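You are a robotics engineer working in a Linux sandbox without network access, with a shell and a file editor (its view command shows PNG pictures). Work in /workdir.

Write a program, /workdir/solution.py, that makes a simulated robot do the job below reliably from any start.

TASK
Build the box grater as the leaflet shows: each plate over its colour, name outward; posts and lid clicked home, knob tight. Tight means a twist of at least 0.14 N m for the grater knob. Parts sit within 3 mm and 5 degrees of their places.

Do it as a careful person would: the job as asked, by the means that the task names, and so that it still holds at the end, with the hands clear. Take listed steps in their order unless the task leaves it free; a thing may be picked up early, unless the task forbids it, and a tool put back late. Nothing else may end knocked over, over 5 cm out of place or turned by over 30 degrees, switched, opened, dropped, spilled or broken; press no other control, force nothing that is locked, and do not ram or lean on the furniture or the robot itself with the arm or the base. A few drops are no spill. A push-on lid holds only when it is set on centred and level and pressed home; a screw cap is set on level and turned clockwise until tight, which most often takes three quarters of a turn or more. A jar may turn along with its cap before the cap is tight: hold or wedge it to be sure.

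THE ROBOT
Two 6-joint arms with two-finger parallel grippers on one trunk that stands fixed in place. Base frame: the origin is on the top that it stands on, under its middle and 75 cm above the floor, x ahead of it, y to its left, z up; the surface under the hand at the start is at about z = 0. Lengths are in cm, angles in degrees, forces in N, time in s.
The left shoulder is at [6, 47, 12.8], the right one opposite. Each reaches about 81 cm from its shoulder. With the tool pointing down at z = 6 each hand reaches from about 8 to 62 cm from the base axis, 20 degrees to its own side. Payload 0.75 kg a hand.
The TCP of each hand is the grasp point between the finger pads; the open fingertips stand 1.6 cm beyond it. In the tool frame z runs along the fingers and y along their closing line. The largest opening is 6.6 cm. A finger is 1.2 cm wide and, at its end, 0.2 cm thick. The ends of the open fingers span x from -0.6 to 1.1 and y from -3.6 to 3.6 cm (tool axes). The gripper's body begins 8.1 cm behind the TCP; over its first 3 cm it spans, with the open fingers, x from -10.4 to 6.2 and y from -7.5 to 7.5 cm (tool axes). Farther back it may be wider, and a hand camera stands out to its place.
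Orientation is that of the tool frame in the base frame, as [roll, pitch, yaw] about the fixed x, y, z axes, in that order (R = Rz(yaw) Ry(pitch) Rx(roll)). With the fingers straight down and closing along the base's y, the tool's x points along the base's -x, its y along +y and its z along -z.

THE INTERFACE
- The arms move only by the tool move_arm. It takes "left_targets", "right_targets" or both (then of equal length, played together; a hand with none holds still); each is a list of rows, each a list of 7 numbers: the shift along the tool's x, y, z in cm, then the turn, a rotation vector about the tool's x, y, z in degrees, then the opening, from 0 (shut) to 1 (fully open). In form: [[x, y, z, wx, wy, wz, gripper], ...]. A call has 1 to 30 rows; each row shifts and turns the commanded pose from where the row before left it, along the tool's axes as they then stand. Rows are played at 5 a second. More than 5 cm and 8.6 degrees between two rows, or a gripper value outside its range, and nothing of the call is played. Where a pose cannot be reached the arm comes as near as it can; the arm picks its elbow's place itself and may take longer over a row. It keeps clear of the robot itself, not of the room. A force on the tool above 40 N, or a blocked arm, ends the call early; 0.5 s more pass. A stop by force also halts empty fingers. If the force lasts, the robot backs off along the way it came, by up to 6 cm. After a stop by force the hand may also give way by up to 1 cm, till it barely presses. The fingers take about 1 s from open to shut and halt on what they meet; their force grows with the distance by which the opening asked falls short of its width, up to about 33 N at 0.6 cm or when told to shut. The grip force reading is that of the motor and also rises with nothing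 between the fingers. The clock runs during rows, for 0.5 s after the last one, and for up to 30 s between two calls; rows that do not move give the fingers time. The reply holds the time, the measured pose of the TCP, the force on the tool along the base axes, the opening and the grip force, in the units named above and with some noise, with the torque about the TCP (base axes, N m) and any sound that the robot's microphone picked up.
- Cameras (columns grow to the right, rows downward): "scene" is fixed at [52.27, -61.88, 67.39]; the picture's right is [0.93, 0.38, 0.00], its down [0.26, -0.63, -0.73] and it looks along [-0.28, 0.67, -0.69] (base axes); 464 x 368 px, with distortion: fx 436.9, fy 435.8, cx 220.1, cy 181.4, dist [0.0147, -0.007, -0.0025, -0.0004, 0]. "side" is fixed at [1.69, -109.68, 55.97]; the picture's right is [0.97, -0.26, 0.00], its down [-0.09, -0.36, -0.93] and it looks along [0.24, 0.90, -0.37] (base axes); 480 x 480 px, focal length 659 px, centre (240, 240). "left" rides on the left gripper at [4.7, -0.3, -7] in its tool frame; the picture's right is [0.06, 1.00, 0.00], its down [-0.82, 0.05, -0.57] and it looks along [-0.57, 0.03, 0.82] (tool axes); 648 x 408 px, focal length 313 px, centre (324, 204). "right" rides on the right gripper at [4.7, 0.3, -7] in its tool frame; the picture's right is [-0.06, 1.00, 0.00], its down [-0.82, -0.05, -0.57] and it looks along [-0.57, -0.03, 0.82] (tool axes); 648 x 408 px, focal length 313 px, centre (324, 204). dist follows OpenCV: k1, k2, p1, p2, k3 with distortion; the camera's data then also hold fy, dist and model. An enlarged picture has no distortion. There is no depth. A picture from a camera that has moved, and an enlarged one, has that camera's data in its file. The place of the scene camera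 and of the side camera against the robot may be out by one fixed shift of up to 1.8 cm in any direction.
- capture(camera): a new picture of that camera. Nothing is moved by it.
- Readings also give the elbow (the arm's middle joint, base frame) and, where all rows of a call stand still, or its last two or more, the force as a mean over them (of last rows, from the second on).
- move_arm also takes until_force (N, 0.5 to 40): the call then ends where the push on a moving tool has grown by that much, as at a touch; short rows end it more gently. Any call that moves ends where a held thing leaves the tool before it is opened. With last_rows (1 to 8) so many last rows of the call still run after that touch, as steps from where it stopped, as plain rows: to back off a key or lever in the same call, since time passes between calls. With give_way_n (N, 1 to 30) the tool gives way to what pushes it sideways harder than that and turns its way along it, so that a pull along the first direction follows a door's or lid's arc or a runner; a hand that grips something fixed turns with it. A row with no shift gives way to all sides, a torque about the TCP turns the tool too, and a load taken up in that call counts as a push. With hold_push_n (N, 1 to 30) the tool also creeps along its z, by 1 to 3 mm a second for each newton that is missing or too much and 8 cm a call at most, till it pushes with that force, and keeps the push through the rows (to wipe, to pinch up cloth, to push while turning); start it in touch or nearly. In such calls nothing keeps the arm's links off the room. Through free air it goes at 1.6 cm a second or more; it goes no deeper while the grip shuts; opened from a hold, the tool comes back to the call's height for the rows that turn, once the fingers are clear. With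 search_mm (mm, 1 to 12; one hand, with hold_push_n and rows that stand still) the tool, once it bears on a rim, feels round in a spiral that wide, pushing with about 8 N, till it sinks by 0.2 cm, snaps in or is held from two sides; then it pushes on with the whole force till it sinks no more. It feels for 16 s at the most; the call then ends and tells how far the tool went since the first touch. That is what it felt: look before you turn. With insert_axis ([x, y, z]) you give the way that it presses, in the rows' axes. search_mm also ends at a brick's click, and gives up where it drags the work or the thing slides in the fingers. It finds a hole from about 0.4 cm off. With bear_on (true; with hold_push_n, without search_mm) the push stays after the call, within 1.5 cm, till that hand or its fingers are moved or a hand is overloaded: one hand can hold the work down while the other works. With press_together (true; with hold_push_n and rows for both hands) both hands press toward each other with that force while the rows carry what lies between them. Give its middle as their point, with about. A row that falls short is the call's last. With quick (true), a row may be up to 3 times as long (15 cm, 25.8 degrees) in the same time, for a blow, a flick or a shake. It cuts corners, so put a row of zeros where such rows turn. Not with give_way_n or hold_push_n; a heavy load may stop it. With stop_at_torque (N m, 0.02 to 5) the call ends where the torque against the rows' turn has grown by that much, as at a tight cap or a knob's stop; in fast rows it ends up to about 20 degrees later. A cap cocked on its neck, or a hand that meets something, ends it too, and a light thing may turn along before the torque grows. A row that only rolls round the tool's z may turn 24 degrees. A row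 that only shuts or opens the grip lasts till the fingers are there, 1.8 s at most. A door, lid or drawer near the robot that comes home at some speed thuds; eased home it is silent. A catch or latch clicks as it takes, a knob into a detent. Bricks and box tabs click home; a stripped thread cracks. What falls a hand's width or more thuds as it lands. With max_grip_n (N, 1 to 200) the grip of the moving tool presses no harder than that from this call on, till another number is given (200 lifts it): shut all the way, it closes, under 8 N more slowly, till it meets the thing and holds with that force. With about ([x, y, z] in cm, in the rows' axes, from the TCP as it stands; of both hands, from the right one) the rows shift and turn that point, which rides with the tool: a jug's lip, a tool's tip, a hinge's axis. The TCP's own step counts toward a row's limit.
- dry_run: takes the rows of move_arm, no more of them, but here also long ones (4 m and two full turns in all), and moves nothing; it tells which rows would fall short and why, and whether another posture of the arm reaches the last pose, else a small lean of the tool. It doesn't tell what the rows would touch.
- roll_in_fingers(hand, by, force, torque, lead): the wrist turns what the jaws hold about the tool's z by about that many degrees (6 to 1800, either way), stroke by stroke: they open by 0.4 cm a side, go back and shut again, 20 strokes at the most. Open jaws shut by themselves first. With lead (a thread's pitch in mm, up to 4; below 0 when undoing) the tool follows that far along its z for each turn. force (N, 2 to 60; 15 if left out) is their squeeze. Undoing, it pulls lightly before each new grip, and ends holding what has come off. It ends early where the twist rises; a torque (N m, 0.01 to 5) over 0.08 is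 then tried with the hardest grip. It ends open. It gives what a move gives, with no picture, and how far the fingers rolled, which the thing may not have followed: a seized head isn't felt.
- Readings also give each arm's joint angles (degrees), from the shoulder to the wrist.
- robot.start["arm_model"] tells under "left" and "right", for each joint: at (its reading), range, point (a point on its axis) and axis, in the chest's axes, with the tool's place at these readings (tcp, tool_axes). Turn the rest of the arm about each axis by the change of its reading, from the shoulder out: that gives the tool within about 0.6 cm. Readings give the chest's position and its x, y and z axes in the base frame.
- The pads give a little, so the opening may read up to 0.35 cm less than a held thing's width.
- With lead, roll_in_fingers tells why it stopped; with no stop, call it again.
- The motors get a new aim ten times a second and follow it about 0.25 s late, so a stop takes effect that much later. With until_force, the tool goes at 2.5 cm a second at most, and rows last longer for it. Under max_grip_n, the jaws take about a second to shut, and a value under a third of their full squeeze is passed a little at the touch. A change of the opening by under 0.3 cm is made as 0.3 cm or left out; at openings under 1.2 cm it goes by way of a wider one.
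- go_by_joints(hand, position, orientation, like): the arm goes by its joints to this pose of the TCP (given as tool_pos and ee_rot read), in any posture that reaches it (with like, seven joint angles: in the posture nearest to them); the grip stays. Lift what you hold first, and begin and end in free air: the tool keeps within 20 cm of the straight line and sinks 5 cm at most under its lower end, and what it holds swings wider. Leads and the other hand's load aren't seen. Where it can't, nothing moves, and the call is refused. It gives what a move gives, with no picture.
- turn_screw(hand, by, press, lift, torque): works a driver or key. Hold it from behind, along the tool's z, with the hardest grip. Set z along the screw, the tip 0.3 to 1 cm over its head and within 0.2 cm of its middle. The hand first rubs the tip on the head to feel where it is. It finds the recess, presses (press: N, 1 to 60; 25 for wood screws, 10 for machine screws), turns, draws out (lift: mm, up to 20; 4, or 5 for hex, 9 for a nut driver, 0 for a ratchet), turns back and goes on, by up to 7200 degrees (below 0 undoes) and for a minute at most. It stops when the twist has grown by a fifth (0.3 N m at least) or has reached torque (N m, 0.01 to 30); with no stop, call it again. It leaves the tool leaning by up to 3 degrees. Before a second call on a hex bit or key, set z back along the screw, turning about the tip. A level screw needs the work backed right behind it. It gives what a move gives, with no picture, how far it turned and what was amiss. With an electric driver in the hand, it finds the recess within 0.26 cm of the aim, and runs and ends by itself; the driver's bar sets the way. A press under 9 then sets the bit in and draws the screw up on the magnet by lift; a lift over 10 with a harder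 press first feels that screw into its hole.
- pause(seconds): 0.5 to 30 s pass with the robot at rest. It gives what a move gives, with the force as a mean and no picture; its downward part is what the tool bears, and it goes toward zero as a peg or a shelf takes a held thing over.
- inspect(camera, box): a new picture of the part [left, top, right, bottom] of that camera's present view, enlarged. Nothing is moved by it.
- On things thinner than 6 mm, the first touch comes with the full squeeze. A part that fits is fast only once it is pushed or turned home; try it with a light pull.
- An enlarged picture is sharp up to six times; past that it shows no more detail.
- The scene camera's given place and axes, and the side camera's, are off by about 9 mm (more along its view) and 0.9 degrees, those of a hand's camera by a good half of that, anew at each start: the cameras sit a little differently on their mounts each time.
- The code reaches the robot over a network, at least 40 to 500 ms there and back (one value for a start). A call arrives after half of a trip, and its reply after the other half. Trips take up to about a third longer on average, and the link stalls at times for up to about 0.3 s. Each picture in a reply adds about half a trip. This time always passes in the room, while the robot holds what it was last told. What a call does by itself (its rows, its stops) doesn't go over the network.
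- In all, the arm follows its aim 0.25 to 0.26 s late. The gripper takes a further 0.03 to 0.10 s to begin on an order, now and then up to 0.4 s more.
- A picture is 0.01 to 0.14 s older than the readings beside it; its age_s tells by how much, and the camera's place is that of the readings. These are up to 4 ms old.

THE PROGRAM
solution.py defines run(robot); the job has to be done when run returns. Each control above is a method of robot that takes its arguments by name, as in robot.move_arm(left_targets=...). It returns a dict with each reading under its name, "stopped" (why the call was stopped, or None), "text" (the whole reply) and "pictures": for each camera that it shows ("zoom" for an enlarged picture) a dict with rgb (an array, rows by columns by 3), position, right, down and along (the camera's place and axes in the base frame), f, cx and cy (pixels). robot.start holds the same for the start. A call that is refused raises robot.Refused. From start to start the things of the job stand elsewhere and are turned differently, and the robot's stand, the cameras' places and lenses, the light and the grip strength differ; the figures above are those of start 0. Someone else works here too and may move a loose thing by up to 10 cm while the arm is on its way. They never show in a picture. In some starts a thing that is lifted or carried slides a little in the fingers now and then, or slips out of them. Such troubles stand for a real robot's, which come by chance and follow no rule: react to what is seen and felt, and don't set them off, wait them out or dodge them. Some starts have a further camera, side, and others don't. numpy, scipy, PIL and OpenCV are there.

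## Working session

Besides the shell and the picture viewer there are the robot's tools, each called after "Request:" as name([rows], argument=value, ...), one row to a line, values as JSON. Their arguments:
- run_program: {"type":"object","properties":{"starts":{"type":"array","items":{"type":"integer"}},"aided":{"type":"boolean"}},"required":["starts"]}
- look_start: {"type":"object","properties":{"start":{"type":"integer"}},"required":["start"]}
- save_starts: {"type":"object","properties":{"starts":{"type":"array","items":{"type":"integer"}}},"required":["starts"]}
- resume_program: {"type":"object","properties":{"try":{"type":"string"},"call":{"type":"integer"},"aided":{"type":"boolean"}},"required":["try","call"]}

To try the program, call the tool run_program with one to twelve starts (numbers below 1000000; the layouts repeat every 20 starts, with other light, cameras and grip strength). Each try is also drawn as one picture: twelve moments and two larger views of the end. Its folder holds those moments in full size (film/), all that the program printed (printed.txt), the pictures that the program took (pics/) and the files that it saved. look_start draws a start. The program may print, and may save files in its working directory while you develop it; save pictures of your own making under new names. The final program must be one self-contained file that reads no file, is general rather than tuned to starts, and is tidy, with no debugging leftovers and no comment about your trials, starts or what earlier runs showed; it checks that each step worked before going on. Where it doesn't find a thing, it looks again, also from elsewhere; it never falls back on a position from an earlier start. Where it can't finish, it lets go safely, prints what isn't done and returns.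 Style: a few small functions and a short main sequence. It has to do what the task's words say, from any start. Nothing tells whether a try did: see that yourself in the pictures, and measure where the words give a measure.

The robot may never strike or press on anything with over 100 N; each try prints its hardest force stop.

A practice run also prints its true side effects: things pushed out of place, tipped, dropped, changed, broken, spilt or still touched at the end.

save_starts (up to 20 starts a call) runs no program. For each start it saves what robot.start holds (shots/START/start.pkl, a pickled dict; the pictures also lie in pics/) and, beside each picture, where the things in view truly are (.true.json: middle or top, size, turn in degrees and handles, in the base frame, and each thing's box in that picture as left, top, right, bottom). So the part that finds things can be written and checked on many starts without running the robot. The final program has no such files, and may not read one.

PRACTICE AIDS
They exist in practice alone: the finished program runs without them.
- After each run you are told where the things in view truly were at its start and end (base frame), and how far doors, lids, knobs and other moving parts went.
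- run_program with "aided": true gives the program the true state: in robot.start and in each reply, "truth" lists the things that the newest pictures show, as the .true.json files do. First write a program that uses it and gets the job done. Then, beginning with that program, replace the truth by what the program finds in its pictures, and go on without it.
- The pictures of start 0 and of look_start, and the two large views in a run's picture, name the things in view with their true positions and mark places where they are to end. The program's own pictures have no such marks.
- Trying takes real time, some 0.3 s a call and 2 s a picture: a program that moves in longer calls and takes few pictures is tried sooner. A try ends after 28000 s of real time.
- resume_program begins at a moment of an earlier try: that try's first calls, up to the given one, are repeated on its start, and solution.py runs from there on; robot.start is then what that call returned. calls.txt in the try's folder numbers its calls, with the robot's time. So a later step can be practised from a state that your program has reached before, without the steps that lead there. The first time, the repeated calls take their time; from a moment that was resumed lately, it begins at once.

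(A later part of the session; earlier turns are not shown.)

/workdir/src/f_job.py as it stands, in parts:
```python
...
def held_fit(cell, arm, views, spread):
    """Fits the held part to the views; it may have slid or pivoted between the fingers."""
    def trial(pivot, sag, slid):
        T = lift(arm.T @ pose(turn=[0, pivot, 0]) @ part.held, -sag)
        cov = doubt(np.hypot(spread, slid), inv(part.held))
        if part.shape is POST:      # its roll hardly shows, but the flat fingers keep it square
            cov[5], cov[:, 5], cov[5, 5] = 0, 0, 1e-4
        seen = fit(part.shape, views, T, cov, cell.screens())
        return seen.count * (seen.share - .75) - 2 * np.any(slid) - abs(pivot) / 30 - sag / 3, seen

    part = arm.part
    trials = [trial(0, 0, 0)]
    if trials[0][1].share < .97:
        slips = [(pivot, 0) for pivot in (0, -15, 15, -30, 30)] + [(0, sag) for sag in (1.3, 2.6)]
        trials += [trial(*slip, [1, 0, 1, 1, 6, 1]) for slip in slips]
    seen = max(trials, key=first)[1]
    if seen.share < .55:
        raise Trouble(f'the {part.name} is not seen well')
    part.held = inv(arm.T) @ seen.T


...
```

Request:
run_program(starts=[300,301,302,303,304,305,306,307,308,309,310,311])

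```text
start 300: the program ran to its end; ended at 903 s after 401 calls; force stops 0; side effects: none; picture: runs/066_start300/film.png
truly, at the start (base frame, cm): grater base middle [31.0, -12.0, 1.5], turned -90.0 degrees; coarse grating plate middle [37.2, -29.6, 7.3], turned -90.0 degrees; medium grating plate middle [25.2, -29.6, 7.3], turned -90.0 degrees; fine grating plate middle [43.2, -29.6, 7.3], turned -90.0 degrees; zest grating plate middle [31.2, -29.6, 7.3], turned -90.0 degrees; grooved post middle [43.6, 16.3, 8.8], turned -89.0 degrees; grooved post middle [43.7, 11.3, 8.8], turned -89.0 degrees; grooved post middle [43.8, 6.3, 8.8], turned -89.0 degrees; grooved post middle [43.9, 1.3, 8.8], turned -89.0 degrees; grater lid middle [31.6, 9.8, 3.0], turned -3.0 degrees; grater knob middle [35.6, 26.7, 1.9], turned 64.0 degrees; grater frame board middle [35.2, 8.6, 1.4], turned -89.0 degrees; grater plate board middle [34.5, -33.6, 1.4], turned -90.0 degrees; grater leaflet middle [61.0, -13.2, 13.3], turned -91.0 degrees; checked towel middle [64.1, 35.4, 1.9], its own corners [[60.2, 45.6, 0.1], [54.9, 36.1, 0.1], [71.9, 30.1, 1.0], [72.2, 33.5, 0.1]], 22% lying open
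truly, at the end (base frame, cm): grater base middle [30.8, -11.7, 1.5], turned -95.0 degrees; medium grating plate middle [30.4, -16.2, 9.5], turned -5.0 degrees; fine grating plate middle [35.3, -12.0, 9.5], turned 86.0 degrees; zest grating plate middle [31.1, -7.2, 9.5], turned 176.0 degrees; grooved post middle [26.0, -15.8, 9.4], turned -94.0 degrees; grooved post middle [34.9, -16.6, 9.4], turned -95.0 degrees; grooved post middle [26.7, -6.8, 9.4], turned -94.0 degrees; grooved post middle [35.7, -7.6, 9.4], turned -95.0 degrees; grater lid middle [30.8, -11.7, 18.8], turned 85.0 degrees; grater knob middle [30.8, -11.7, 21.7], turned 119.0 degrees; grater plate board middle [34.5, -33.6, 1.4], turned -90.0 degrees; grater frame board middle [35.2, 8.6, 1.4], turned -89.0 degrees; grater leaflet middle [61.0, -13.2, 13.3], turned -91.0 degrees; checked towel middle [64.1, 35.4, 1.9], its own corners [[60.2, 45.6, 0.1], [54.9, 36.1, 0.1], [71.9, 30.1, 1.0], [72.2, 33.5, 0.1]], 22% lying open
The grater is built.

start 301: the program ran to its end; ended at 878 s after 408 calls; force stops 0; side effects: none; picture: runs/066_start301/film.png
truly, at the start (base frame, cm): grater base middle [31.0, -12.0, 1.5], turned -90.0 degrees; coarse grating plate middle [38.5, -30.5, 7.3], turned -92.0 degrees; medium grating plate middle [26.5, -30.0, 7.3], turned -92.0 degrees; fine grating plate middle [44.5, -30.7, 7.3], turned -92.0 degrees; zest grating plate middle [32.5, -30.2, 7.3], turned -92.0 degrees; grooved post middle [43.0, 17.1, 8.8], turned -90.0 degrees; grooved post middle [43.0, 12.1, 8.8], turned -90.0 degrees; grooved post middle [43.0, 7.1, 8.8], turned -90.0 degrees; grooved post middle [43.0, 2.1, 8.8], turned -90.0 degrees; grater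 lid middle [31.3, 15.0, 3.0], turned -171.0 degrees; grater knob middle [43.7, 29.5, 1.9], turned -2.0 degrees; grater frame board middle [34.5, 9.6, 1.4], turned -90.0 degrees; grater plate board middle [35.6, -34.4, 1.4], turned -92.0 degrees; grater leaflet middle [61.6, -14.1, 13.3], turned -89.0 degrees; checked towel middle [64.1, 35.4, 1.9], its own corners [[60.2, 45.6, 0.1], [54.8, 36.1, 0.1], [71.9, 30.1, 1.0], [72.2, 33.5, 0.1]], 22% lying open
truly, at the end (base frame, cm): grater base middle [30.8, -11.7, 1.5], turned -91.0 degrees; coarse grating plate middle [26.3, -11.6, 9.5], turned -91.0 degrees; medium grating plate middle [30.7, -16.2, 9.5], turned -1.0 degrees; fine grating plate middle [35.3, -11.7, 9.5], turned 90.0 degrees; zest grating plate middle [30.9, -7.2, 9.5], turned 179.0 degrees; grooved post middle [26.2, -16.1, 9.4], turned -90.0 degrees; grooved post middle [35.2, -16.3, 9.4], turned -91.0 degrees; grooved post middle [26.4, -7.1, 9.4], turned -91.0 degrees; grooved post middle [35.4, -7.3, 9.4], turned -91.0 degrees; grater lid middle [30.8, -11.7, 18.8], turned -91.0 degrees; grater knob middle [30.8, -11.7, 21.7], turned -3.0 degrees; grater plate board middle [35.6, -34.4, 1.4], turned -92.0 degrees; grater frame board middle [34.5, 9.6, 1.4], turned -90.0 degrees; grater leaflet middle [61.6, -14.1, 13.3], turned -89.0 degrees; checked towel middle [64.1, 35.4, 1.9], its own corners [[60.2, 45.6, 0.1], [54.8, 36.1, 0.1], [71.9, 30.1, 1.0], [72.2, 33.5, 0.1]], 22% lying open
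The grater is built.

start 302: the program ran to its end; ended at 928 s after 411 calls; force stops 0; side effects: none; picture: runs/066_start302/film.png
truly, at the start (base frame, cm): grater base middle [26.0, -7.0, 1.5], turned -90.0 degrees; coarse grating plate middle [32.6, -26.5, 7.3], turned -87.0 degrees; medium grating plate middle [20.6, -27.2, 7.3], turned -87.0 degrees; fine grating plate middle [38.5, -26.2, 7.3], turned -87.0 degrees; zest grating plate middle [26.6, -26.8, 7.3], turned -87.0 degrees; grooved post middle [38.0, 22.1, 8.8], turned -90.0 degrees; grooved post middle [38.0, 17.1, 8.8], turned -90.0 degrees; grooved post middle [38.0, 12.1, 8.8], turned -90.0 degrees; grooved post middle [38.0, 7.1, 8.8], turned -90.0 degrees; grater lid middle [24.5, 10.6, 3.0], turned -90.0 degrees; grater frame board middle [29.5, 14.6, 1.4], turned -90.0 degrees; grater plate board middle [30.1, -30.6, 1.4], turned -87.0 degrees; grater leaflet middle [56.5, -4.1, 13.3], turned -89.0 degrees; checked towel middle [59.1, 40.4, 1.9], its own corners [[55.2, 50.6, 0.1], [49.8, 41.1, 0.1], [66.9, 35.1, 1.0], [67.2, 38.5, 0.1]], 22% lying open
truly, at the end (base frame, cm): grater base middle [25.8, -6.8, 1.5], turned -97.0 degrees; coarse grating plate middle [21.3, -6.2, 9.5], turned -97.0 degrees; medium grating plate middle [25.2, -11.3, 9.5], turned -7.0 degrees; fine grating plate middle [30.3, -7.3, 9.5], turned 84.0 degrees; zest grating plate middle [26.4, -2.2, 9.5], turned 173.0 degrees; grooved post middle [20.8, -10.7, 9.4], turned -97.0 degrees; grooved post middle [29.7, -11.8, 9.4], turned -96.0 degrees; grooved post middle [21.9, -1.8, 9.4], turned -96.0 degrees; grooved post middle [30.8, -2.8, 9.4], turned -96.0 degrees;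 grater lid middle [25.8, -6.8, 18.8], turned -7.0 degrees; grater knob middle [25.8, -6.8, 21.7], turned 13.0 degrees; grater plate board middle [30.1, -30.6, 1.4], turned -87.0 degrees; grater frame board middle [29.5, 14.6, 1.4], turned -90.0 degrees; checked towel middle [59.1, 40.4, 1.9], its own corners [[55.2, 50.6, 0.1], [49.8, 41.1, 0.1], [66.9, 35.1, 1.0], [67.2, 38.5, 0.1]], 22% lying open; grater leaflet middle [56.5, -4.1, 13.3], turned -89.0 degrees
The grater is built.

start 303: the program ran to its end; ended at 913 s after 437 calls; force stops 0; side effects: none; picture: runs/066_start303/film.png
truly, at the start (base frame, cm): grater base middle [31.0, -7.0, 1.5], turned -90.0 degrees; coarse grating plate middle [39.7, -25.8, 7.3], turned -90.0 degrees; medium grating plate middle [27.7, -25.8, 7.3], turned -90.0 degrees; fine grating plate middle [45.7, -25.8, 7.3], turned -90.0 degrees; zest grating plate middle [33.7, -25.8, 7.3], turned -90.0 degrees; grooved post middle [43.0, 22.1, 8.8], turned -90.0 degrees; grooved post middle [43.0, 17.1, 8.8], turned -90.0 degrees; grooved post middle [43.0, 12.1, 8.8], turned -90.0 degrees; grooved post middle [43.0, 7.1, 8.8], turned -90.0 degrees; grater lid middle [29.5, 10.6, 3.0], turned -90.0 degrees; grater knob middle [42.9, 33.5, 1.9], turned 43.0 degrees; grater plate board middle [36.9, -29.8, 1.4], turned -90.0 degrees; grater frame board middle [34.5, 14.6, 1.4], turned -90.0 degrees; grater leaflet middle [61.6, -9.2, 13.3], turned -89.0 degrees
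truly, at the end (base frame, cm): grater base middle [30.9, -6.8, 1.5], turned -94.0 degrees; coarse grating plate middle [26.4, -6.5, 9.5], turned -94.0 degrees; medium grating plate middle [30.5, -11.3, 9.5], turned -3.0 degrees; fine grating plate middle [35.3, -7.0, 9.5], turned 87.0 degrees; zest grating plate middle [31.2, -2.3, 9.5], turned 177.0 degrees; grooved post middle [26.1, -11.0, 9.4], turned -94.0 degrees; grooved post middle [35.0, -11.6, 9.4], turned -94.0 degrees; grooved post middle [26.7, -2.0, 9.4], turned -94.0 degrees; grooved post middle [35.6, -2.6, 9.4], turned -93.0 degrees; grater lid middle [30.9, -6.8, 18.8], turned -4.0 degrees; grater knob middle [30.9, -6.8, 21.7], turned 23.0 degrees; grater plate board middle [36.9, -29.8, 1.4], turned -90.0 degrees; grater frame board middle [34.5, 14.6, 1.4], turned -90.0 degrees; grater leaflet middle [61.6, -9.2, 13.3], turned -89.0 degrees; checked towel middle [64.1, 40.4, 1.9], its own corners [[60.2, 50.6, 0.1], [54.8, 41.1, 0.1], [71.9, 35.1, 1.0], [72.2, 38.5, 0.1]], 22% lying open
The grater is built.

start 304: the program ran to its end; ended at 928 s after 444 calls; force stops 0; side effects: none; picture: runs/066_start304/film.png
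truly, at the start (base frame, cm): grater base middle [31.8, -5.8, 1.5], turned -88.0 degrees; coarse grating plate middle [37.9, -26.2, 7.3], turned -93.0 degrees; medium grating plate middle [25.9, -25.6, 7.3], turned -93.0 degrees; fine grating plate middle [43.9, -26.5, 7.3], turned -93.0 degrees; zest grating plate middle [31.9, -25.9, 7.3], turned -93.0 degrees; grooved post middle [42.7, 22.2, 8.8], turned -89.0 degrees; grooved post middle [42.7, 17.2, 8.8], turned -89.0 degrees; grooved post middle [42.8, 12.2, 8.8], turned -89.0 degrees; grooved post middle [42.8, 7.2, 8.8], turned -89.0 degrees; grater lid middle [29.3, 10.6, 3.0], turned -89.0 degrees; grater knob middle [40.4, 34.8, 1.9], turned 104.0 degrees; grater frame board middle [34.3, 14.6, 1.4], turned -89.0 degrees; grater plate board middle [35.0, -30.1, 1.4], turned -93.0 degrees; grater leaflet middle [61.7, -10.7, 13.3], turned -92.0 degrees
truly, at the end (base frame, cm): grater base middle [31.7, -7.2, 1.5], turned -91.0 degrees; coarse grating plate middle [27.3, -7.2, 9.5], turned -90.0 degrees; medium grating plate middle [31.7, -11.8, 9.5], turned 0.0 degrees; fine grating plate middle [36.2, -7.3, 9.5], turned 90.0 degrees; zest grating plate middle [31.8, -2.7, 9.5], turned 180.0 degrees; grooved post middle [27.2, -11.7, 9.4], turned -90.0 degrees; grooved post middle [36.2, -11.8, 9.4], turned -91.0 degrees; grooved post middle [27.3, -2.7, 9.4], turned -90.0 degrees; grooved post middle [36.3, -2.8, 9.4], turned -90.0 degrees; grater lid middle [31.7, -7.2, 18.8], turned 0.0 degrees; grater knob middle [31.7, -7.2, 21.7], turned 138.0 degrees; grater plate board middle [35.0, -30.1, 1.4], turned -93.0 degrees; grater frame board middle [34.3, 14.6, 1.4], turned -89.0 degrees;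 grater leaflet middle [61.7, -10.7, 13.3], turned -92.0 degrees; checked towel middle [64.1, 40.4, 1.9], its own corners [[60.2, 50.6, 0.1], [54.9, 41.1, 0.1], [71.9, 35.1, 1.0], [72.2, 38.5, 0.1]], 22% lying open
The grater is built.

start 305: the program ran to its end; ended at 1027 s after 418 calls; force stops 0; side effects: none; picture: runs/066_start305/film.png
truly, at the start (base frame, cm): grater base middle [31.0, -7.0, 1.5], turned -90.0 degrees; coarse grating plate middle [37.2, -24.6, 7.3], turned -90.0 degrees; medium grating plate middle [25.2, -24.6, 7.3], turned -90.0 degrees; fine grating plate middle [43.2, -24.6, 7.3], turned -90.0 degrees; zest grating plate middle [31.2, -24.6, 7.3], turned -90.0 degrees; grooved post middle [41.8, 21.6, 8.8], turned -88.0 degrees; grooved post middle [41.9, 16.6, 8.8], turned -88.0 degrees; grooved post middle [42.1, 11.6, 8.8], turned -88.0 degrees; grooved post middle [42.2, 6.6, 8.8], turned -88.0 degrees; grater lid middle [28.3, 19.4, 3.0], turned 126.0 degrees; grater knob middle [43.6, 34.0, 1.9], turned 34.0 degrees; grater frame board middle [33.5, 13.9, 1.4], turned -88.0 degrees; grater plate board middle [34.5, -28.6, 1.4], turned -90.0 degrees; grater leaflet middle [61.5, -1.4, 13.3], turned -90.0 degrees
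truly, at the end (base frame, cm): grater base middle [30.9, -6.9, 1.5], turned -91.0 degrees; coarse grating plate middle [26.5, -6.9, 9.5], turned -91.0 degrees; medium grating plate middle [30.9, -11.4, 9.5], turned 0.0 degrees; fine grating plate middle [35.4, -7.0, 9.5], turned 89.0 degrees; zest grating plate middle [30.9, -2.3, 9.5], turned 179.0 degrees; grooved post middle [26.4, -11.4, 9.4], turned -90.0 degrees; grooved post middle [35.4, -11.5, 9.4], turned -91.0 degrees; grooved post middle [26.5, -2.4, 9.4], turned -90.0 degrees; grooved post middle [35.5, -2.5, 9.4], turned -91.0 degrees; grater lid middle [30.9, -6.9, 18.8], turned 180.0 degrees; grater knob middle [30.9, -6.9, 21.7], turned -86.0 degrees; grater plate board middle [34.5, -28.6, 1.4], turned -90.0 degrees; grater frame board middle [33.5, 13.9, 1.4], turned -88.0 degrees; checked towel middle [64.1, 40.4, 1.9], its own corners [[60.2, 50.6, 0.1], [54.8, 41.1, 0.1], [71.9, 35.1, 1.0], [72.2, 38.5, 0.1]], 22% lying open
The grater is built.

start 306: the program ran to its end; ended at 1458 s after 646 calls; force stops 0; side effects: none; picture: runs/066_start306/film.png
truly, at the start (base frame, cm): grater base middle [33.4, -6.2, 1.5], turned -89.0 degrees; coarse grating plate middle [37.2, -24.6, 7.3], turned -90.0 degrees; medium grating plate middle [25.2, -24.6, 7.3], turned -90.0 degrees; fine grating plate middle [43.2, -24.6, 7.3], turned -90.0 degrees; zest grating plate middle [31.2, -24.6, 7.3], turned -90.0 degrees; grooved post middle [43.5, 22.5, 8.8], turned -90.0 degrees; grooved post middle [43.6, 17.5, 8.8], turned -90.0 degrees; grooved post middle [43.6, 12.5, 8.8], turned -90.0 degrees; grooved post middle [43.6, 7.5, 8.8], turned -90.0 degrees; grater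 lid middle [30.1, 10.9, 3.0], turned -90.0 degrees; grater knob middle [37.6, 26.2, 2.7], turned -7.0 degrees; grater frame board middle [35.1, 14.9, 1.4], turned -90.0 degrees; grater plate board middle [34.5, -28.6, 1.4], turned -90.0 degrees; grater leaflet middle [63.1, -3.8, 13.3], turned -90.0 degrees
truly, at the end (base frame, cm): grater base middle [41.3, -4.7, 1.5], turned -92.0 degrees; coarse grating plate middle [37.2, -24.6, 7.3], turned -90.0 degrees; medium grating plate middle [25.2, -24.6, 7.3], turned -90.0 degrees; fine grating plate middle [17.4, -10.8, 0.4], turned 30.0 degrees; zest grating plate middle [31.2, -24.6, 7.3], turned -90.0 degrees; grooved post middle [36.7, -9.0, 9.4], turned -92.0 degrees; grooved post middle [45.7, -9.4, 9.4], turned -93.0 degrees; grooved post middle [37.0, 0.0, 9.4], turned -2.0 degrees; grooved post middle [46.0, -0.4, 9.4], turned -92.0 degrees; grater lid middle [30.1, 10.9, 3.0], turned -90.0 degrees; grater knob middle [37.6, 26.3, 2.7], turned -7.0 degrees; grater plate board middle [34.5, -28.6, 1.4], turned -90.0 degrees; grater frame board middle [35.1, 14.9, 1.4], turned -90.0 degrees; checked towel middle [64.1, 40.4, 1.9], its own corners [[60.2, 50.6, 0.1], [54.9, 41.1, 0.1], [71.9, 35.1, 1.0], [72.2, 38.5, 0.1]], 22% lying open
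Stopped: the blue plate is not where it was. Not done: lid, knob, blue plate, yellow plate, red plate, orange plate

start 307: the program ran to its end; ended at 891 s after 426 calls; force stops 0; side effects: none; picture: runs/066_start307/film.png
truly, at the start (base frame, cm): grater base middle [31.0, -7.0, 1.5], turned -90.0 degrees; coarse grating plate middle [37.3, -25.6, 7.3], turned -89.0 degrees; medium grating plate middle [25.3, -25.8, 7.3], turned -89.0 degrees; fine grating plate middle [43.3, -25.4, 7.3], turned -89.0 degrees; zest grating plate middle [31.3, -25.7, 7.3], turned -89.0 degrees; grooved post middle [43.0, 22.1, 8.8], turned -90.0 degrees; grooved post middle [43.0, 17.1, 8.8], turned -90.0 degrees; grooved post middle [43.0, 12.1, 8.8], turned -90.0 degrees; grooved post middle [43.0, 7.1, 8.8], turned -90.0 degrees; grater lid middle [29.5, 10.6, 3.0], turned -90.0 degrees; grater knob middle [26.5, 30.7, 1.9], turned -87.0 degrees; grater plate board middle [34.7, -29.6, 1.4], turned -89.0 degrees; grater frame board middle [34.5, 14.6, 1.4], turned -90.0 degrees; grater leaflet middle [62.2, -16.9, 13.3], turned -87.0 degrees
truly, at the end (base frame, cm): grater base middle [30.9, -7.0, 1.5], turned -96.0 degrees; coarse grating plate middle [26.4, -6.5, 9.5], turned -95.0 degrees; medium grating plate middle [30.4, -11.5, 9.5], turned -5.0 degrees; fine grating plate middle [35.4, -7.3, 9.5], turned 85.0 degrees; zest grating plate middle [31.2, -2.5, 9.5], turned 175.0 degrees; grooved post middle [25.9, -11.0, 9.4], turned -96.0 degrees; grooved post middle [34.9, -11.9, 9.4], turned -96.0 degrees; grooved post middle [26.8, -2.0, 9.4], turned -95.0 degrees; grooved post middle [35.8, -2.9, 9.4], turned -95.0 degrees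; grater lid middle [30.9, -7.0, 18.8], turned -6.0 degrees; grater knob middle [30.9, -7.0, 21.7], turned 87.0 degrees; grater plate board middle [34.7, -29.6, 1.4], turned -89.0 degrees; grater frame board middle [34.3, 14.7, 1.4], turned -89.0 degrees; grater leaflet middle [62.2, -16.9, 13.3], turned -87.0 degrees; checked towel middle [64.1, 40.4, 1.9], its own corners [[60.2, 50.6, 0.1], [54.9, 41.1, 0.1], [71.9, 35.1, 1.0], [72.2, 38.5, 0.1]], 22% lying open
The grater is built.

start 308: the program ran to its end; ended at 831 s after 394 calls; force stops 0; side effects: none; picture: runs/066_start308/film.png
truly, at the start (base frame, cm): grater base middle [31.0, -12.0, 1.5], turned -90.0 degrees; coarse grating plate middle [39.1, -31.0, 7.3], turned -90.0 degrees; medium grating plate middle [27.1, -30.9, 7.3], turned -90.0 degrees; fine grating plate middle [45.1, -31.0, 7.3], turned -90.0 degrees; zest grating plate middle [33.1, -31.0, 7.3], turned -90.0 degrees; grooved post middle [41.9, 16.2, 8.8], turned -91.0 degrees; grooved post middle [41.8, 11.2, 8.8], turned -91.0 degrees; grooved post middle [41.7, 6.2, 8.8], turned -91.0 degrees; grooved post middle [41.6, 1.2, 8.8], turned -91.0 degrees; grater lid middle [25.8, 22.0, 2.8], turned -119.0 degrees; grater knob middle [44.4, 28.1, 1.9], turned -26.0 degrees; grater frame board middle [33.3, 8.8, 1.4], turned -91.0 degrees; grater plate board middle [36.4, -35.0, 1.4], turned -90.0 degrees; grater leaflet middle [62.0, -12.9, 13.3], turned -89.0 degrees; checked towel middle [64.1, 35.4, 1.9], its own corners [[60.2, 45.6, 0.1], [54.9, 36.1, 0.1], [71.9, 30.1, 1.0], [72.2, 33.5, 0.1]], 22% lying open
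truly, at the end (base frame, cm): grater base middle [30.8, -12.0, 1.5], turned -91.0 degrees; coarse grating plate middle [26.3, -11.8, 9.5], turned -91.0 degrees; medium grating plate middle [30.7, -16.4, 9.5], turned -1.0 degrees; fine grating plate middle [35.4, -12.1, 9.5], turned 89.0 degrees; zest grating plate middle [31.0, -7.4, 9.5], turned 179.0 degrees; grooved post middle [26.2, -16.4, 9.4], turned -91.0 degrees; grooved post middle [35.2, -16.6, 9.4], turned -91.0 degrees; grooved post middle [26.4, -7.4, 9.4], turned -91.0 degrees; grooved post middle [35.4, -7.6, 9.4], turned -91.0 degrees; grater lid middle [30.8, -12.0, 18.8], turned -92.0 degrees; grater knob middle [30.8, -12.0, 21.7], turned -124.0 degrees; grater plate board middle [36.4, -35.0, 1.4], turned -90.0 degrees; grater frame board middle [33.3, 8.8, 1.4], turned -91.0 degrees; grater leaflet middle [62.0, -12.9, 13.3], turned -89.0 degrees; checked towel middle [64.1, 35.4, 1.9], its own corners [[60.2, 45.6, 0.1], [54.9, 36.1, 0.1], [71.9, 30.1, 1.0], [72.2, 33.5, 0.1]], 22% lying open
The grater is built.

start 309: the program ran to its end; ended at 967 s after 404 calls; force stops 0; side effects: none; picture: runs/066_start309/film.png
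truly, at the start (base frame, cm): grater base middle [26.0, -12.0, 1.5], turned -90.0 degrees; coarse grating plate middle [32.2, -29.6, 7.3], turned -90.0 degrees; medium grating plate middle [20.2, -29.6, 7.3], turned -90.0 degrees; fine grating plate middle [38.2, -29.6, 7.3], turned -90.0 degrees; zest grating plate middle [26.2, -29.6, 7.3], turned -90.0 degrees; grooved post middle [36.6, 16.5, 8.8], turned -94.0 degrees; grooved post middle [36.3, 11.5, 8.8], turned -94.0 degrees; grooved post middle [36.0, 6.5, 8.8], turned -94.0 degrees; grooved post middle [35.6, 1.5, 8.8], turned -94.0 degrees; grater lid middle [16.4, 17.5, 2.8], turned -108.0 degrees; grater knob middle [27.8, 15.5, 2.7], turned -9.0 degrees; grater frame board middle [27.6, 9.5, 1.4], turned -94.0 degrees; grater plate board middle [29.5, -33.6, 1.4], turned -90.0 degrees; grater leaflet middle [56.6, -22.2, 13.3], turned -93.0 degrees
truly, at the end (base frame, cm): grater base middle [25.9, -11.7, 1.5], turned -94.0 degrees; coarse grating plate middle [21.5, -11.4, 9.5], turned -94.0 degrees; medium grating plate middle [25.6, -16.1, 9.5], turned -4.0 degrees; fine grating plate middle [30.5, -12.0, 9.5], turned 86.0 degrees; zest grating plate middle [26.2, -7.2, 9.5], turned 176.0 degrees; grooved post middle [21.1, -15.9, 9.4], turned -94.0 degrees; grooved post middle [30.1, -16.5, 9.4], turned -94.0 degrees; grooved post middle [21.7, -6.9, 9.4], turned -93.0 degrees; grooved post middle [30.7, -7.5, 9.4], turned -94.0 degrees; grater lid middle [25.9, -11.7, 18.8], turned -4.0 degrees; grater knob middle [25.9, -11.7, 21.7], turned 48.0 degrees; grater plate board middle [29.5, -33.6, 1.4], turned -90.0 degrees; grater leaflet middle [56.6, -22.2, 13.3], turned -93.0 degrees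; grater frame board middle [27.6, 9.5, 1.4], turned -94.0 degrees; checked towel middle [59.1, 35.4, 1.9], its own corners [[55.2, 45.6, 0.1], [49.8, 36.1, 0.1], [66.9, 30.1, 1.0], [67.2, 33.5, 0.1]], 22% lying open
The grater is built.

start 310: the program ran to its end; ended at 824 s after 418 calls; force stops 0; side effects: none; picture: runs/066_start310/film.png
truly, at the start (base frame, cm): grater base middle [26.0, -12.0, 1.5], turned -90.0 degrees; coarse grating plate middle [32.5, -30.5, 7.3], turned -87.0 degrees; medium grating plate middle [20.5, -31.1, 7.3], turned -87.0 degrees; fine grating plate middle [38.5, -30.2, 7.3], turned -87.0 degrees; zest grating plate middle [26.5, -30.8, 7.3], turned -87.0 degrees; grooved post middle [36.6, 17.5, 8.8], turned -87.0 degrees; grooved post middle [36.9, 12.5, 8.8], turned -87.0 degrees; grooved post middle [37.2, 7.5, 8.8], turned -87.0 degrees; grooved post middle [37.5, 2.5, 8.8], turned -87.0 degrees; grater lid middle [16.8, 21.2, 2.7], turned -33.0 degrees; grater knob middle [28.6, 16.9, 2.7], turned 44.0 degrees; grater frame board middle [28.6, 9.5, 1.4], turned -87.0 degrees; grater plate board middle [30.0, -34.6, 1.4], turned -87.0 degrees; grater leaflet middle [56.2, -10.6, 13.3], turned -92.0 degrees; salt mill middle [64.0, -65.0, 9.0], turned -90.0 degrees
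truly, at the end (base frame, cm): grater base middle [25.8, -11.9, 1.5], turned -97.0 degrees; coarse grating plate middle [21.3, -11.2, 9.5], turned -97.0 degrees; medium grating plate middle [25.2, -16.4, 9.5], turned -7.0 degrees; fine grating plate middle [30.2, -12.5, 9.5], turned 83.0 degrees; zest grating plate middle [26.4, -7.5, 9.5], turned 173.0 degrees; grooved post middle [20.7, -15.8, 9.4], turned -97.0 degrees; grooved post middle [29.7, -16.9, 9.4], turned -97.0 degrees; grooved post middle [21.9, -6.8, 9.4], turned -97.0 degrees; grater lid middle [25.8, -11.9, 18.8], turned -7.0 degrees; grater knob middle [25.8, -11.9, 21.7], turned 97.0 degrees; grater plate board middle [30.0, -34.6, 1.4], turned -87.0 degrees; grater leaflet middle [56.2, -10.6, 13.3], turned -92.0 degrees; grater frame board middle [28.6, 9.4, 1.4], turned -86.0 degrees; checked towel middle [59.1, 35.4, 1.9], its own corners [[55.2, 45.6, 0.1], [49.9, 36.1, 0.1], [66.9, 30.1, 1.0], [67.2, 33.5, 0.1]], 22% lying open
The grater is built.

start 311: the program ran to its end; ended at 1013 s after 453 calls; force stops 0; side effects: none; picture: runs/066_start311/film.png
truly, at the start (base frame, cm): grater base middle [31.0, -12.0, 1.5], turned -90.0 degrees; coarse grating plate middle [38.7, -30.4, 7.3], turned -93.0 degrees; medium grating plate middle [26.7, -29.8, 7.3], turned -93.0 degrees; fine grating plate middle [44.7, -30.7, 7.3], turned -93.0 degrees; zest grating plate middle [32.7, -30.1, 7.3], turned -93.0 degrees; grooved post middle [44.5, 16.5, 8.8], turned -89.0 degrees; grooved post middle [44.6, 11.5, 8.8], turned -89.0 degrees; grooved post middle [44.7, 6.5, 8.8], turned -89.0 degrees; grooved post middle [44.8, 1.5, 8.8], turned -89.0 degrees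; grater lid middle [23.8, 12.8, 3.0], turned 66.0 degrees; grater knob middle [37.5, 15.7, 2.7], turned 137.0 degrees; grater frame board middle [36.1, 8.8, 1.4], turned -89.0 degrees; grater plate board middle [35.8, -34.2, 1.4], turned -93.0 degrees; grater leaflet middle [61.8, -14.1, 13.3], turned -93.0 degrees
truly, at the end (base frame, cm): grater base middle [30.4, -12.4, 1.5], turned -90.0 degrees; coarse grating plate middle [25.9, -12.4, 9.5], turned -90.0 degrees; medium grating plate middle [30.4, -17.0, 9.5], turned 0.0 degrees; fine grating plate middle [34.9, -12.4, 9.5], turned 90.0 degrees; zest grating plate middle [30.4, -8.0, 9.5], turned 180.0 degrees; grooved post middle [25.9, -16.9, 9.4], turned -90.0 degrees; grooved post middle [34.9, -16.9, 9.4], turned -90.0 degrees; grooved post middle [25.9, -7.9, 9.4], turned -90.0 degrees; grooved post middle [34.9, -7.9, 9.4], turned 90.0 degrees; grater lid middle [30.4, -12.4, 18.8], turned 90.0 degrees; grater knob middle [30.4, -12.4, 21.7], turned -162.0 degrees; grater plate board middle [35.8, -34.2, 1.4], turned -93.0 degrees; grater frame board middle [36.2, 8.8, 1.4], turned -89.0 degrees; grater leaflet middle [61.8, -14.1, 13.3], turned -93.0 degrees; checked towel middle [64.1, 35.4, 1.9], its own corners [[60.2, 45.6, 0.1], [54.8, 36.1, 0.1], [71.9, 30.1, 1.0], [72.2, 33.5, 0.1]], 22% lying open
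The grater is built.
```

View /workdir/runs/066_start306/film.png

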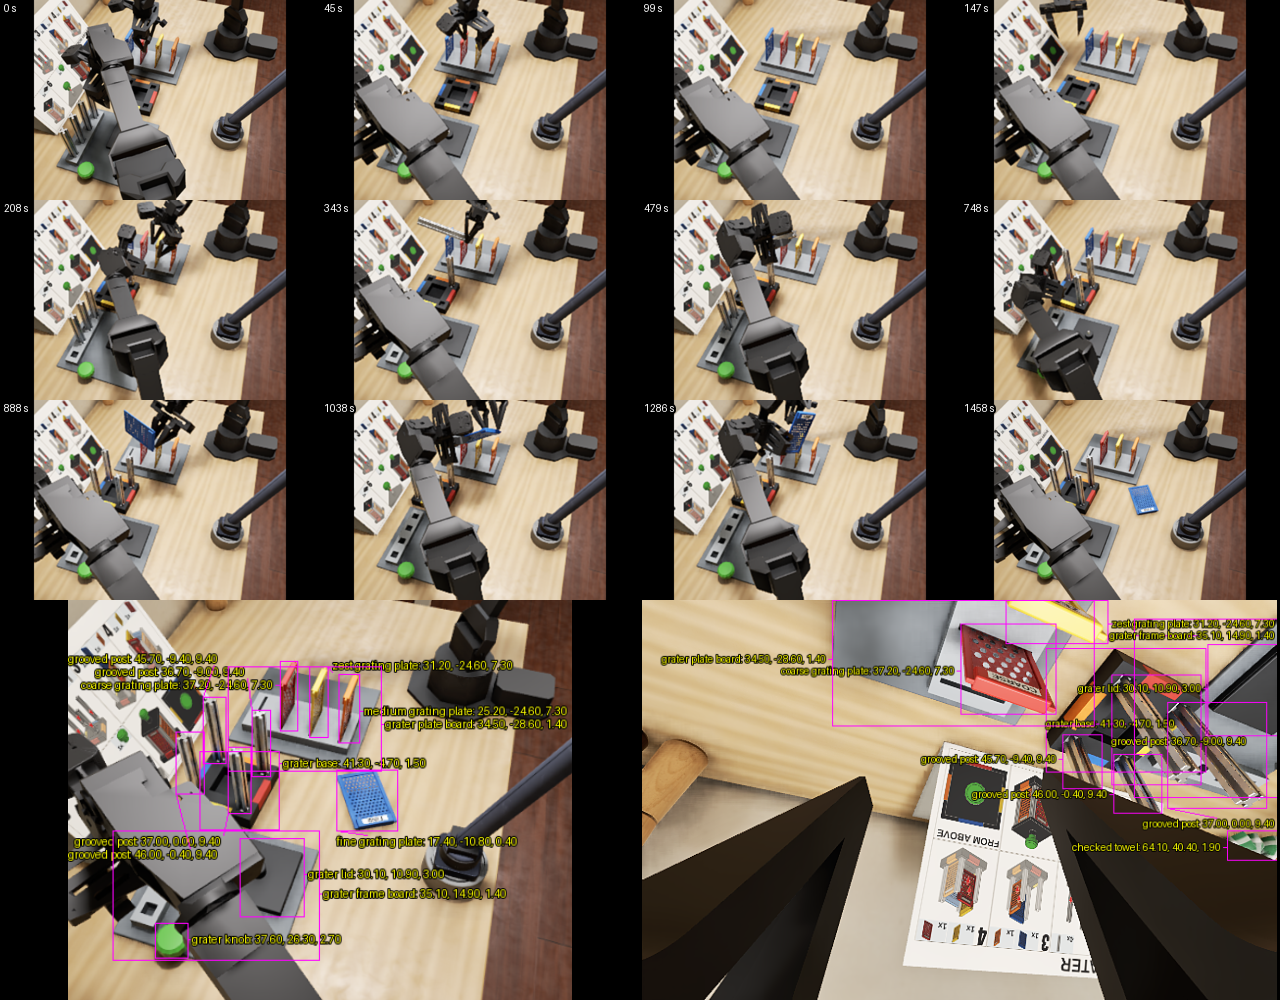

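```bash
cd /workdir/runs/066_start306; ls pics | head -40 | tr '\n' ' '; sed -n 45,100p calls.txt | tr '\n' ';'
```

```text
000_left.json 000_left.png 000_right.json 000_right.png 000_scene.json 000_scene.png 000_side.json 000_side.png 006_zoom.json 006_zoom.png 009_zoom.json 009_zoom.png 012_zoom.json 012_zoom.png 014_zoom.json 014_zoom.png 017_zoom.json 017_zoom.png 020_zoom.json 020_zoom.png 022_zoom.json 022_zoom.png 025_zoom.json 025_zoom.png 029_zoom.json 029_zoom.png 031_zoom.json 031_zoom.png 034_zoom.json 034_zoom.png 036_zoom.json 036_zoom.png 039_zoom.json 039_zoom.png 042_zoom.json 042_zoom.png 045_zoom.json 045_zoom.png 048_zoom.json 048_zoom.png 45 106.2 s inspect;46 111.4 s move_arm;47 111.6 s inspect;48 116.3 s move_arm;49 116.5 s inspect;50 120.9 s move_arm;51 121.1 s inspect;52 124.9 s move_arm;53 125.2 s inspect;54 129.2 s move_arm;55 129.4 s inspect;56 133.0 s move_arm;57 137.2 s move_arm;58 137.4 s capture;59 141.0 s move_arm;60 141.2 s inspect;61 146.7 s move_arm;62 147.0 s inspect;63 151.2 s move_arm;64 154.5 s move_arm;65 154.8 s capture;66 156.9 s move_arm;67 158.6 s move_arm;68 160.0 s move_arm;69 161.5 s move_arm;70 163.0 s move_arm;71 164.8 s move_arm;72 165.9 s move_arm;73 168.0 s move_arm;74 171.2 s move_arm;75 171.4 s inspect;76 175.9 s move_arm;77 177.4 s move_arm;78 181.9 s move_arm;79 182.2 s capture;80 184.1 s move_arm;81 185.8 s move_arm;82 187.2 s move_arm;83 189.5 s move_arm;84 195.7 s move_arm;85 196.0 s capture;86 197.9 s move_arm;87 202.7 s move_arm;88 202.9 s inspect;89 208.2 s move_arm;90 208.6 s inspect;91 212.1 s move_arm;92 214.3 s move_arm;93 215.9 s move_arm;94 220.6 s move_arm;95 222.3 s move_arm;96 224.1 s move_arm;97 225.9 s move_arm;98 227.3 s move_arm;99 229.5 s move_arm;100 229.7 s capture;
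```

```bash
cd /workdir/runs; grep -H "TROUBLE.*not where it was" 0[4-6]*/log.txt | sed 's/Trouble(//' | cut -c1-130 | tail -70
```

```text
040_start0/log.txt:[54 151s] TROUBLE install post 'the post is not where it was')
040_start3/log.txt:[115 281s] TROUBLE install post 'the base is not where it was')
041_start4/log.txt:[242 511s] TROUBLE install red plate 'the red plate is not where it was')
041_start6/log.txt:[197 452s] TROUBLE install blue plate 'the blue plate is not where it was')
043_start4/log.txt:[242 511s] TROUBLE install red plate 'the red plate is not where it was')
050_start31/log.txt:[117 274s] TROUBLE install post 'the base is not where it was')
054_start4/log.txt:[385 948s] TROUBLE install yellow plate 'the yellow plate is not where it was')
054_start4/log.txt:[391 965s] TROUBLE install yellow plate 'the yellow plate is not where it was')
054_start4/log.txt:[396 981s] TROUBLE install yellow plate 'the yellow plate is not where it was')
054_start4/log.txt:[401 997s] TROUBLE install yellow plate 'the yellow plate is not where it was')
055_start45/log.txt:[268 561s] TROUBLE install lid 'the lid is not where it was')
056_start69/log.txt:[299 626s] TROUBLE install knob 'the knob is not where it was')
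057_start13/log.txt:[185 452s] TROUBLE install post 'the base is not where it was')
057_start13/log.txt:[311 919s] TROUBLE install post 'the base is not where it was')
057_start13/log.txt:[330 972s] TROUBLE install post 'the base is not where it was')
057_start13/log.txt:[351 1031s] TROUBLE install post 'the base is not where it was')
057_start13/log.txt:[372 1090s] TROUBLE install post 'the base is not where it was')
057_start13/log.txt:[412 1187s] TROUBLE install post 'the post is not where it was')
057_start13/log.txt:[438 1251s] TROUBLE install post 'the base is not where it was')
057_start17/log.txt:[206 491s] TROUBLE install post 'the base is not where it was')
057_start25/log.txt:[206 473s] TROUBLE install blue plate 'the blue plate is not where it was')
057_start4/log.txt:[180 422s] TROUBLE install post 'the base is not where it was')
057_start6/log.txt:[349 781s] TROUBLE install lid 'the lid is not where it was')
057_start6/log.txt:[384 852s] TROUBLE install knob 'the knob is not where it was')
057_start8/log.txt:[183 445s] TROUBLE install post 'the base is not where it was')
059_start77/log.txt:[447 1612s] TROUBLE install post 'the post is not where it was')
059_start77/log.txt:[454 1633s] TROUBLE install post 'the post is not where it was')
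059_start78/log.txt:[128 294s] TROUBLE install post 'the post is not where it was')
059_start78/log.txt:[145 318s] TROUBLE install post 'the post is not where it was')
059_start78/log.txt:[162 341s] TROUBLE install post 'the post is not where it was')
059_start79/log.txt:[305 635s] TROUBLE install lid 'the lid is not where it was')
059_start84/log.txt:[202 442s] TROUBLE install blue plate 'the blue plate is not where it was')
059_start86/log.txt:[232 705s] TROUBLE install post 'the base is not where it was')
059_start87/log.txt:[245 547s] TROUBLE install orange plate 'the orange plate is not where it was')
059_start87/log.txt:[322 805s] TROUBLE install orange plate 'the orange plate is not where it was')
059_start87/log.txt:[343 856s] TROUBLE install orange plate 'the orange plate is not where it was')
061_start108/log.txt:[90 234s] TROUBLE install post 'the post is not where it was')
062_start121/log.txt:[379 902s] TROUBLE install knob 'the knob is not where it was')
062_start122/log.txt:[399 941s] TROUBLE install knob 'the knob is not where it was')
062_start124/log.txt:[288 1067s] TROUBLE install post 'the post is not where it was')
062_start124/log.txt:[352 1254s] TROUBLE install blue plate 'the blue plate is not where it was')
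062_start124/log.txt:[398 1381s] TROUBLE install orange plate 'the orange plate is not where it was')
062_start124/log.txt:[435 1488s] TROUBLE install yellow plate 'the yellow plate is not where it was')
062_start124/log.txt:[477 1630s] TROUBLE install yellow plate 'the yellow plate is not where it was')
062_start124/log.txt:[518 1691s] TROUBLE install yellow plate 'the yellow plate is not where it was')
062_start124/log.txt:[524 1698s] TROUBLE install yellow plate 'the yellow plate is not where it was')
062_start124/log.txt:[530 1705s] TROUBLE install yellow plate 'the yellow plate is not where it was')
062_start124/log.txt:[536 1711s] TROUBLE install yellow plate 'the yellow plate is not where it was')
062_start125/log.txt:[124 343s] TROUBLE install post 'the post is not where it was')
062_start139/log.txt:[163 358s] TROUBLE install post 'the base is not where it was')
062_start139/log.txt:[430 1116s] TROUBLE install orange plate 'the orange plate is not where it was')
063_start153/log.txt:[363 805s] TROUBLE install knob 'the knob is not where it was')
063_start157/log.txt:[331 764s] TROUBLE install knob 'the knob is not where it was')
064_start147/log.txt:[275 587s] TROUBLE install lid 'the lid is not where it was')
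064_start179/log.txt:[55 133s] TROUBLE place_base  'the base is not where it was')
064_start182/log.txt:[287 602s] TROUBLE install lid 'the lid is not where it was')
065_start213/log.txt:[55 132s] TROUBLE place_base  'the base is not where it was')
065_start222/log.txt:[297 758s] TROUBLE install lid 'the lid is not where it was')
```

```bash
cd /workdir/runs; for r in 040_start3 050_start31 057_start17 057_start4 057_start8 059_start86 062_start139; do echo == $r; grep -m1 -B3 -A4 "the base is not where it was" $r/log.txt | cut -c1-150; done
```

```text
== 040_start3
[113 276s]   fit watch grater [36] [-0.02 -0.46 -0.19 -0.63 -0.53  2.15] 0.56 50 at [30.98 -7.48 -0.19]
[114 281s]    ! ['stops so far: 1, the hardest at 40 N'] None
[115 281s]   fit watch grater [37] [ 0.28 -0.25  0.17 -0.1  -0.03  1.02] 0.46 90 at [31.27 -7.28  0.17]
[115 281s] TROUBLE install post Trouble('the base is not where it was')
[116 284s]    ! ['stops so far: 1, the hardest at 40 N'] None
[117 289s]    ! ['stops so far: 1, the hardest at 40 N'] None
[118 294s]    ! ['stops so far: 1, the hardest at 40 N'] None
[119 294s]   find base 38 [30.99 -7.03  0.  ] None 3.7
== 050_start31
[114 267s]   fit measure post [35] [-2.88 -0.07  0.05 -1.85 16.64  0.24] 1.0 28 at [ 38.26 -16.36   3.17]
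[114 267s]   held [ 0.06 -0.18 -0.29 -1.28  1.06  0.46]
[117 274s]   fit watch grater [36] [ 0.37 -0.25 -0.03 -0.36 -0.5   0.23] 0.54 118 at [ 32.56 -11.97  -0.03]
[117 274s] TROUBLE install post Trouble('the base is not where it was')
[122 288s]   find base 37 [ 32.19 -11.73   1.5 ] None 0.8
[124 292s]   find base 38 [ 32.19 -11.73   0.  ] None 2.7
[126 299s]   find base 39 [ 14.19 -11.73   0.  ] None 2.9
[128 306s]   find base 40 [ 50.19 -11.73   0.  ] None 2.5
== 057_start17
[203 484s]   fit measure post [59] [-0.25  0.22 -0.01 -1.46  1.37  0.12] 1.0 20 at [28.25 -5.9   2.22]
[203 484s]   held [ 0.39 -0.02 -0.22  1.18 -1.44 -0.74]
[206 491s]   fit watch grater [60] [-0.38  0.51 -0.08  0.75 -0.45 -1.68] 0.54 145 at [24.94 -1.19 -0.08]
[206 491s] TROUBLE install post Trouble('the base is not where it was')
[208 501s]    ! ['stopped in row 30 (left hand): the force on the tool passed its limit at 52 N (the readings are from after the stop); the commanded 
[209 505s] END real 859 cpu 73
== 057_start4
[177 415s]   fit measure post [50] [ 0.01 -0.48 -0.21 -0.   -0.8   0.  ] 1.0 26 at [34.86 -0.46  5.47]
[177 415s]   held [-0.06 -0.08  0.53 -0.4   0.    0.69]
[180 422s]   fit watch grater [51] [-0.28  0.14 -0.03  0.48 -0.76 -1.31] 0.5 157 at [31.21 -5.69 -0.03]
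[180 422s] TROUBLE install post Trouble('the base is not where it was')
[184 434s]   find base 52 [31.52 -5.76  1.5 ] None 2.9
[186 439s]   find base 53 [31.52 -5.76  0.  ] None 4.9
[188 446s]   find base 54 [41.  0.  0.] None 4.7
[190 455s]   find base 55 [19.  0.  0.] None 4.6
== 057_start8
[180 437s]   fit measure post [53] [-0.02  2.18  0.02  9.19  1.38  0.07] 1.0 24 at [38.15 -8.76  5.54]
[180 437s]   held [-0.17 -0.19 -0.49 -1.07  5.86  0.33]
[183 445s]   fit watch grater [54] [-0.14  0.31 -0.07  0.19 -0.09  0.36] 0.41 218 at [ 30.72 -12.27  -0.07]
[183 445s] TROUBLE install post Trouble('the base is not where it was')
[187 459s]   find base 55 [ 30.85 -12.59   1.5 ] None 2.7
[189 465s]   find base 56 [ 30.85 -12.59   0.  ] None 4.6
[191 472s]   find base 57 [ 41. -22.   0.] None 3.9
[193 480s]   find base 58 [ 19. -22.   0.] None 4.3
== 059_start86
[229 698s]   fit measure post [77] [-1.44  0.24  0.27  2.22 16.28 -0.43] 0.87 30 at [28.06 -1.67  5.46]
[229 698s]   held [ 0.3   0.03  0.29  0.99 -9.54 -1.61]
[232 705s]   fit watch grater [78] [-0.25  0.06  0.04 -0.12 -0.08 -1.7 ] 0.2 55 at [32.74 -7.77  0.04]
[232 705s] TROUBLE install post Trouble('the base is not where it was')
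[236 717s]   find base 79 [33.   -7.82  1.5 ] None 2.3
[238 722s]   find base 80 [33.   -7.82  0.  ] None 4.1
[240 729s]   find base 81 [41.  0.  0.] None 4.2
[242 737s]   find base 82 [19.  0.  0.] None 4.2
== 062_start139
[160 351s]   fit measure post [46] [-0.13 -0.15  0.01 -2.08  0.47  0.14] 1.0 20 at [26.2   0.58  7.06]
[160 351s]   held [ 0.11 -0.05 -0.05 -0.02 23.07 -0.29]
[163 358s]   fit watch grater [47] [-0.01  0.86  0.01  0.12  0.29  2.97] 0.49 85 at [28.51 -2.7   0.01]
[163 358s] TROUBLE install post Trouble('the base is not where it was')
[167 370s]   find base 48 [28.71 -3.53  1.5 ] [ 29.3   -3.05  -0.05  -0.03  -0.02 -30.79] 2.2
[167 370s]   fit confirm grater [48] [-0.   -0.    0.    0.    0.    0.02] 0.99 236 at [29.3  -3.05 -0.04]
[170 382s]   fit measure post [49] [-0.01  0.31  0.    0.76 -0.06  0.02] 0.68 19 at [28.21  3.59  5.7 ]
[170 382s]   fit measure post [49] [ 0.1   1.63  0.03  9.32 -0.73  0.1 ] 0.71 17 at [28.98  4.67  5.74]
```

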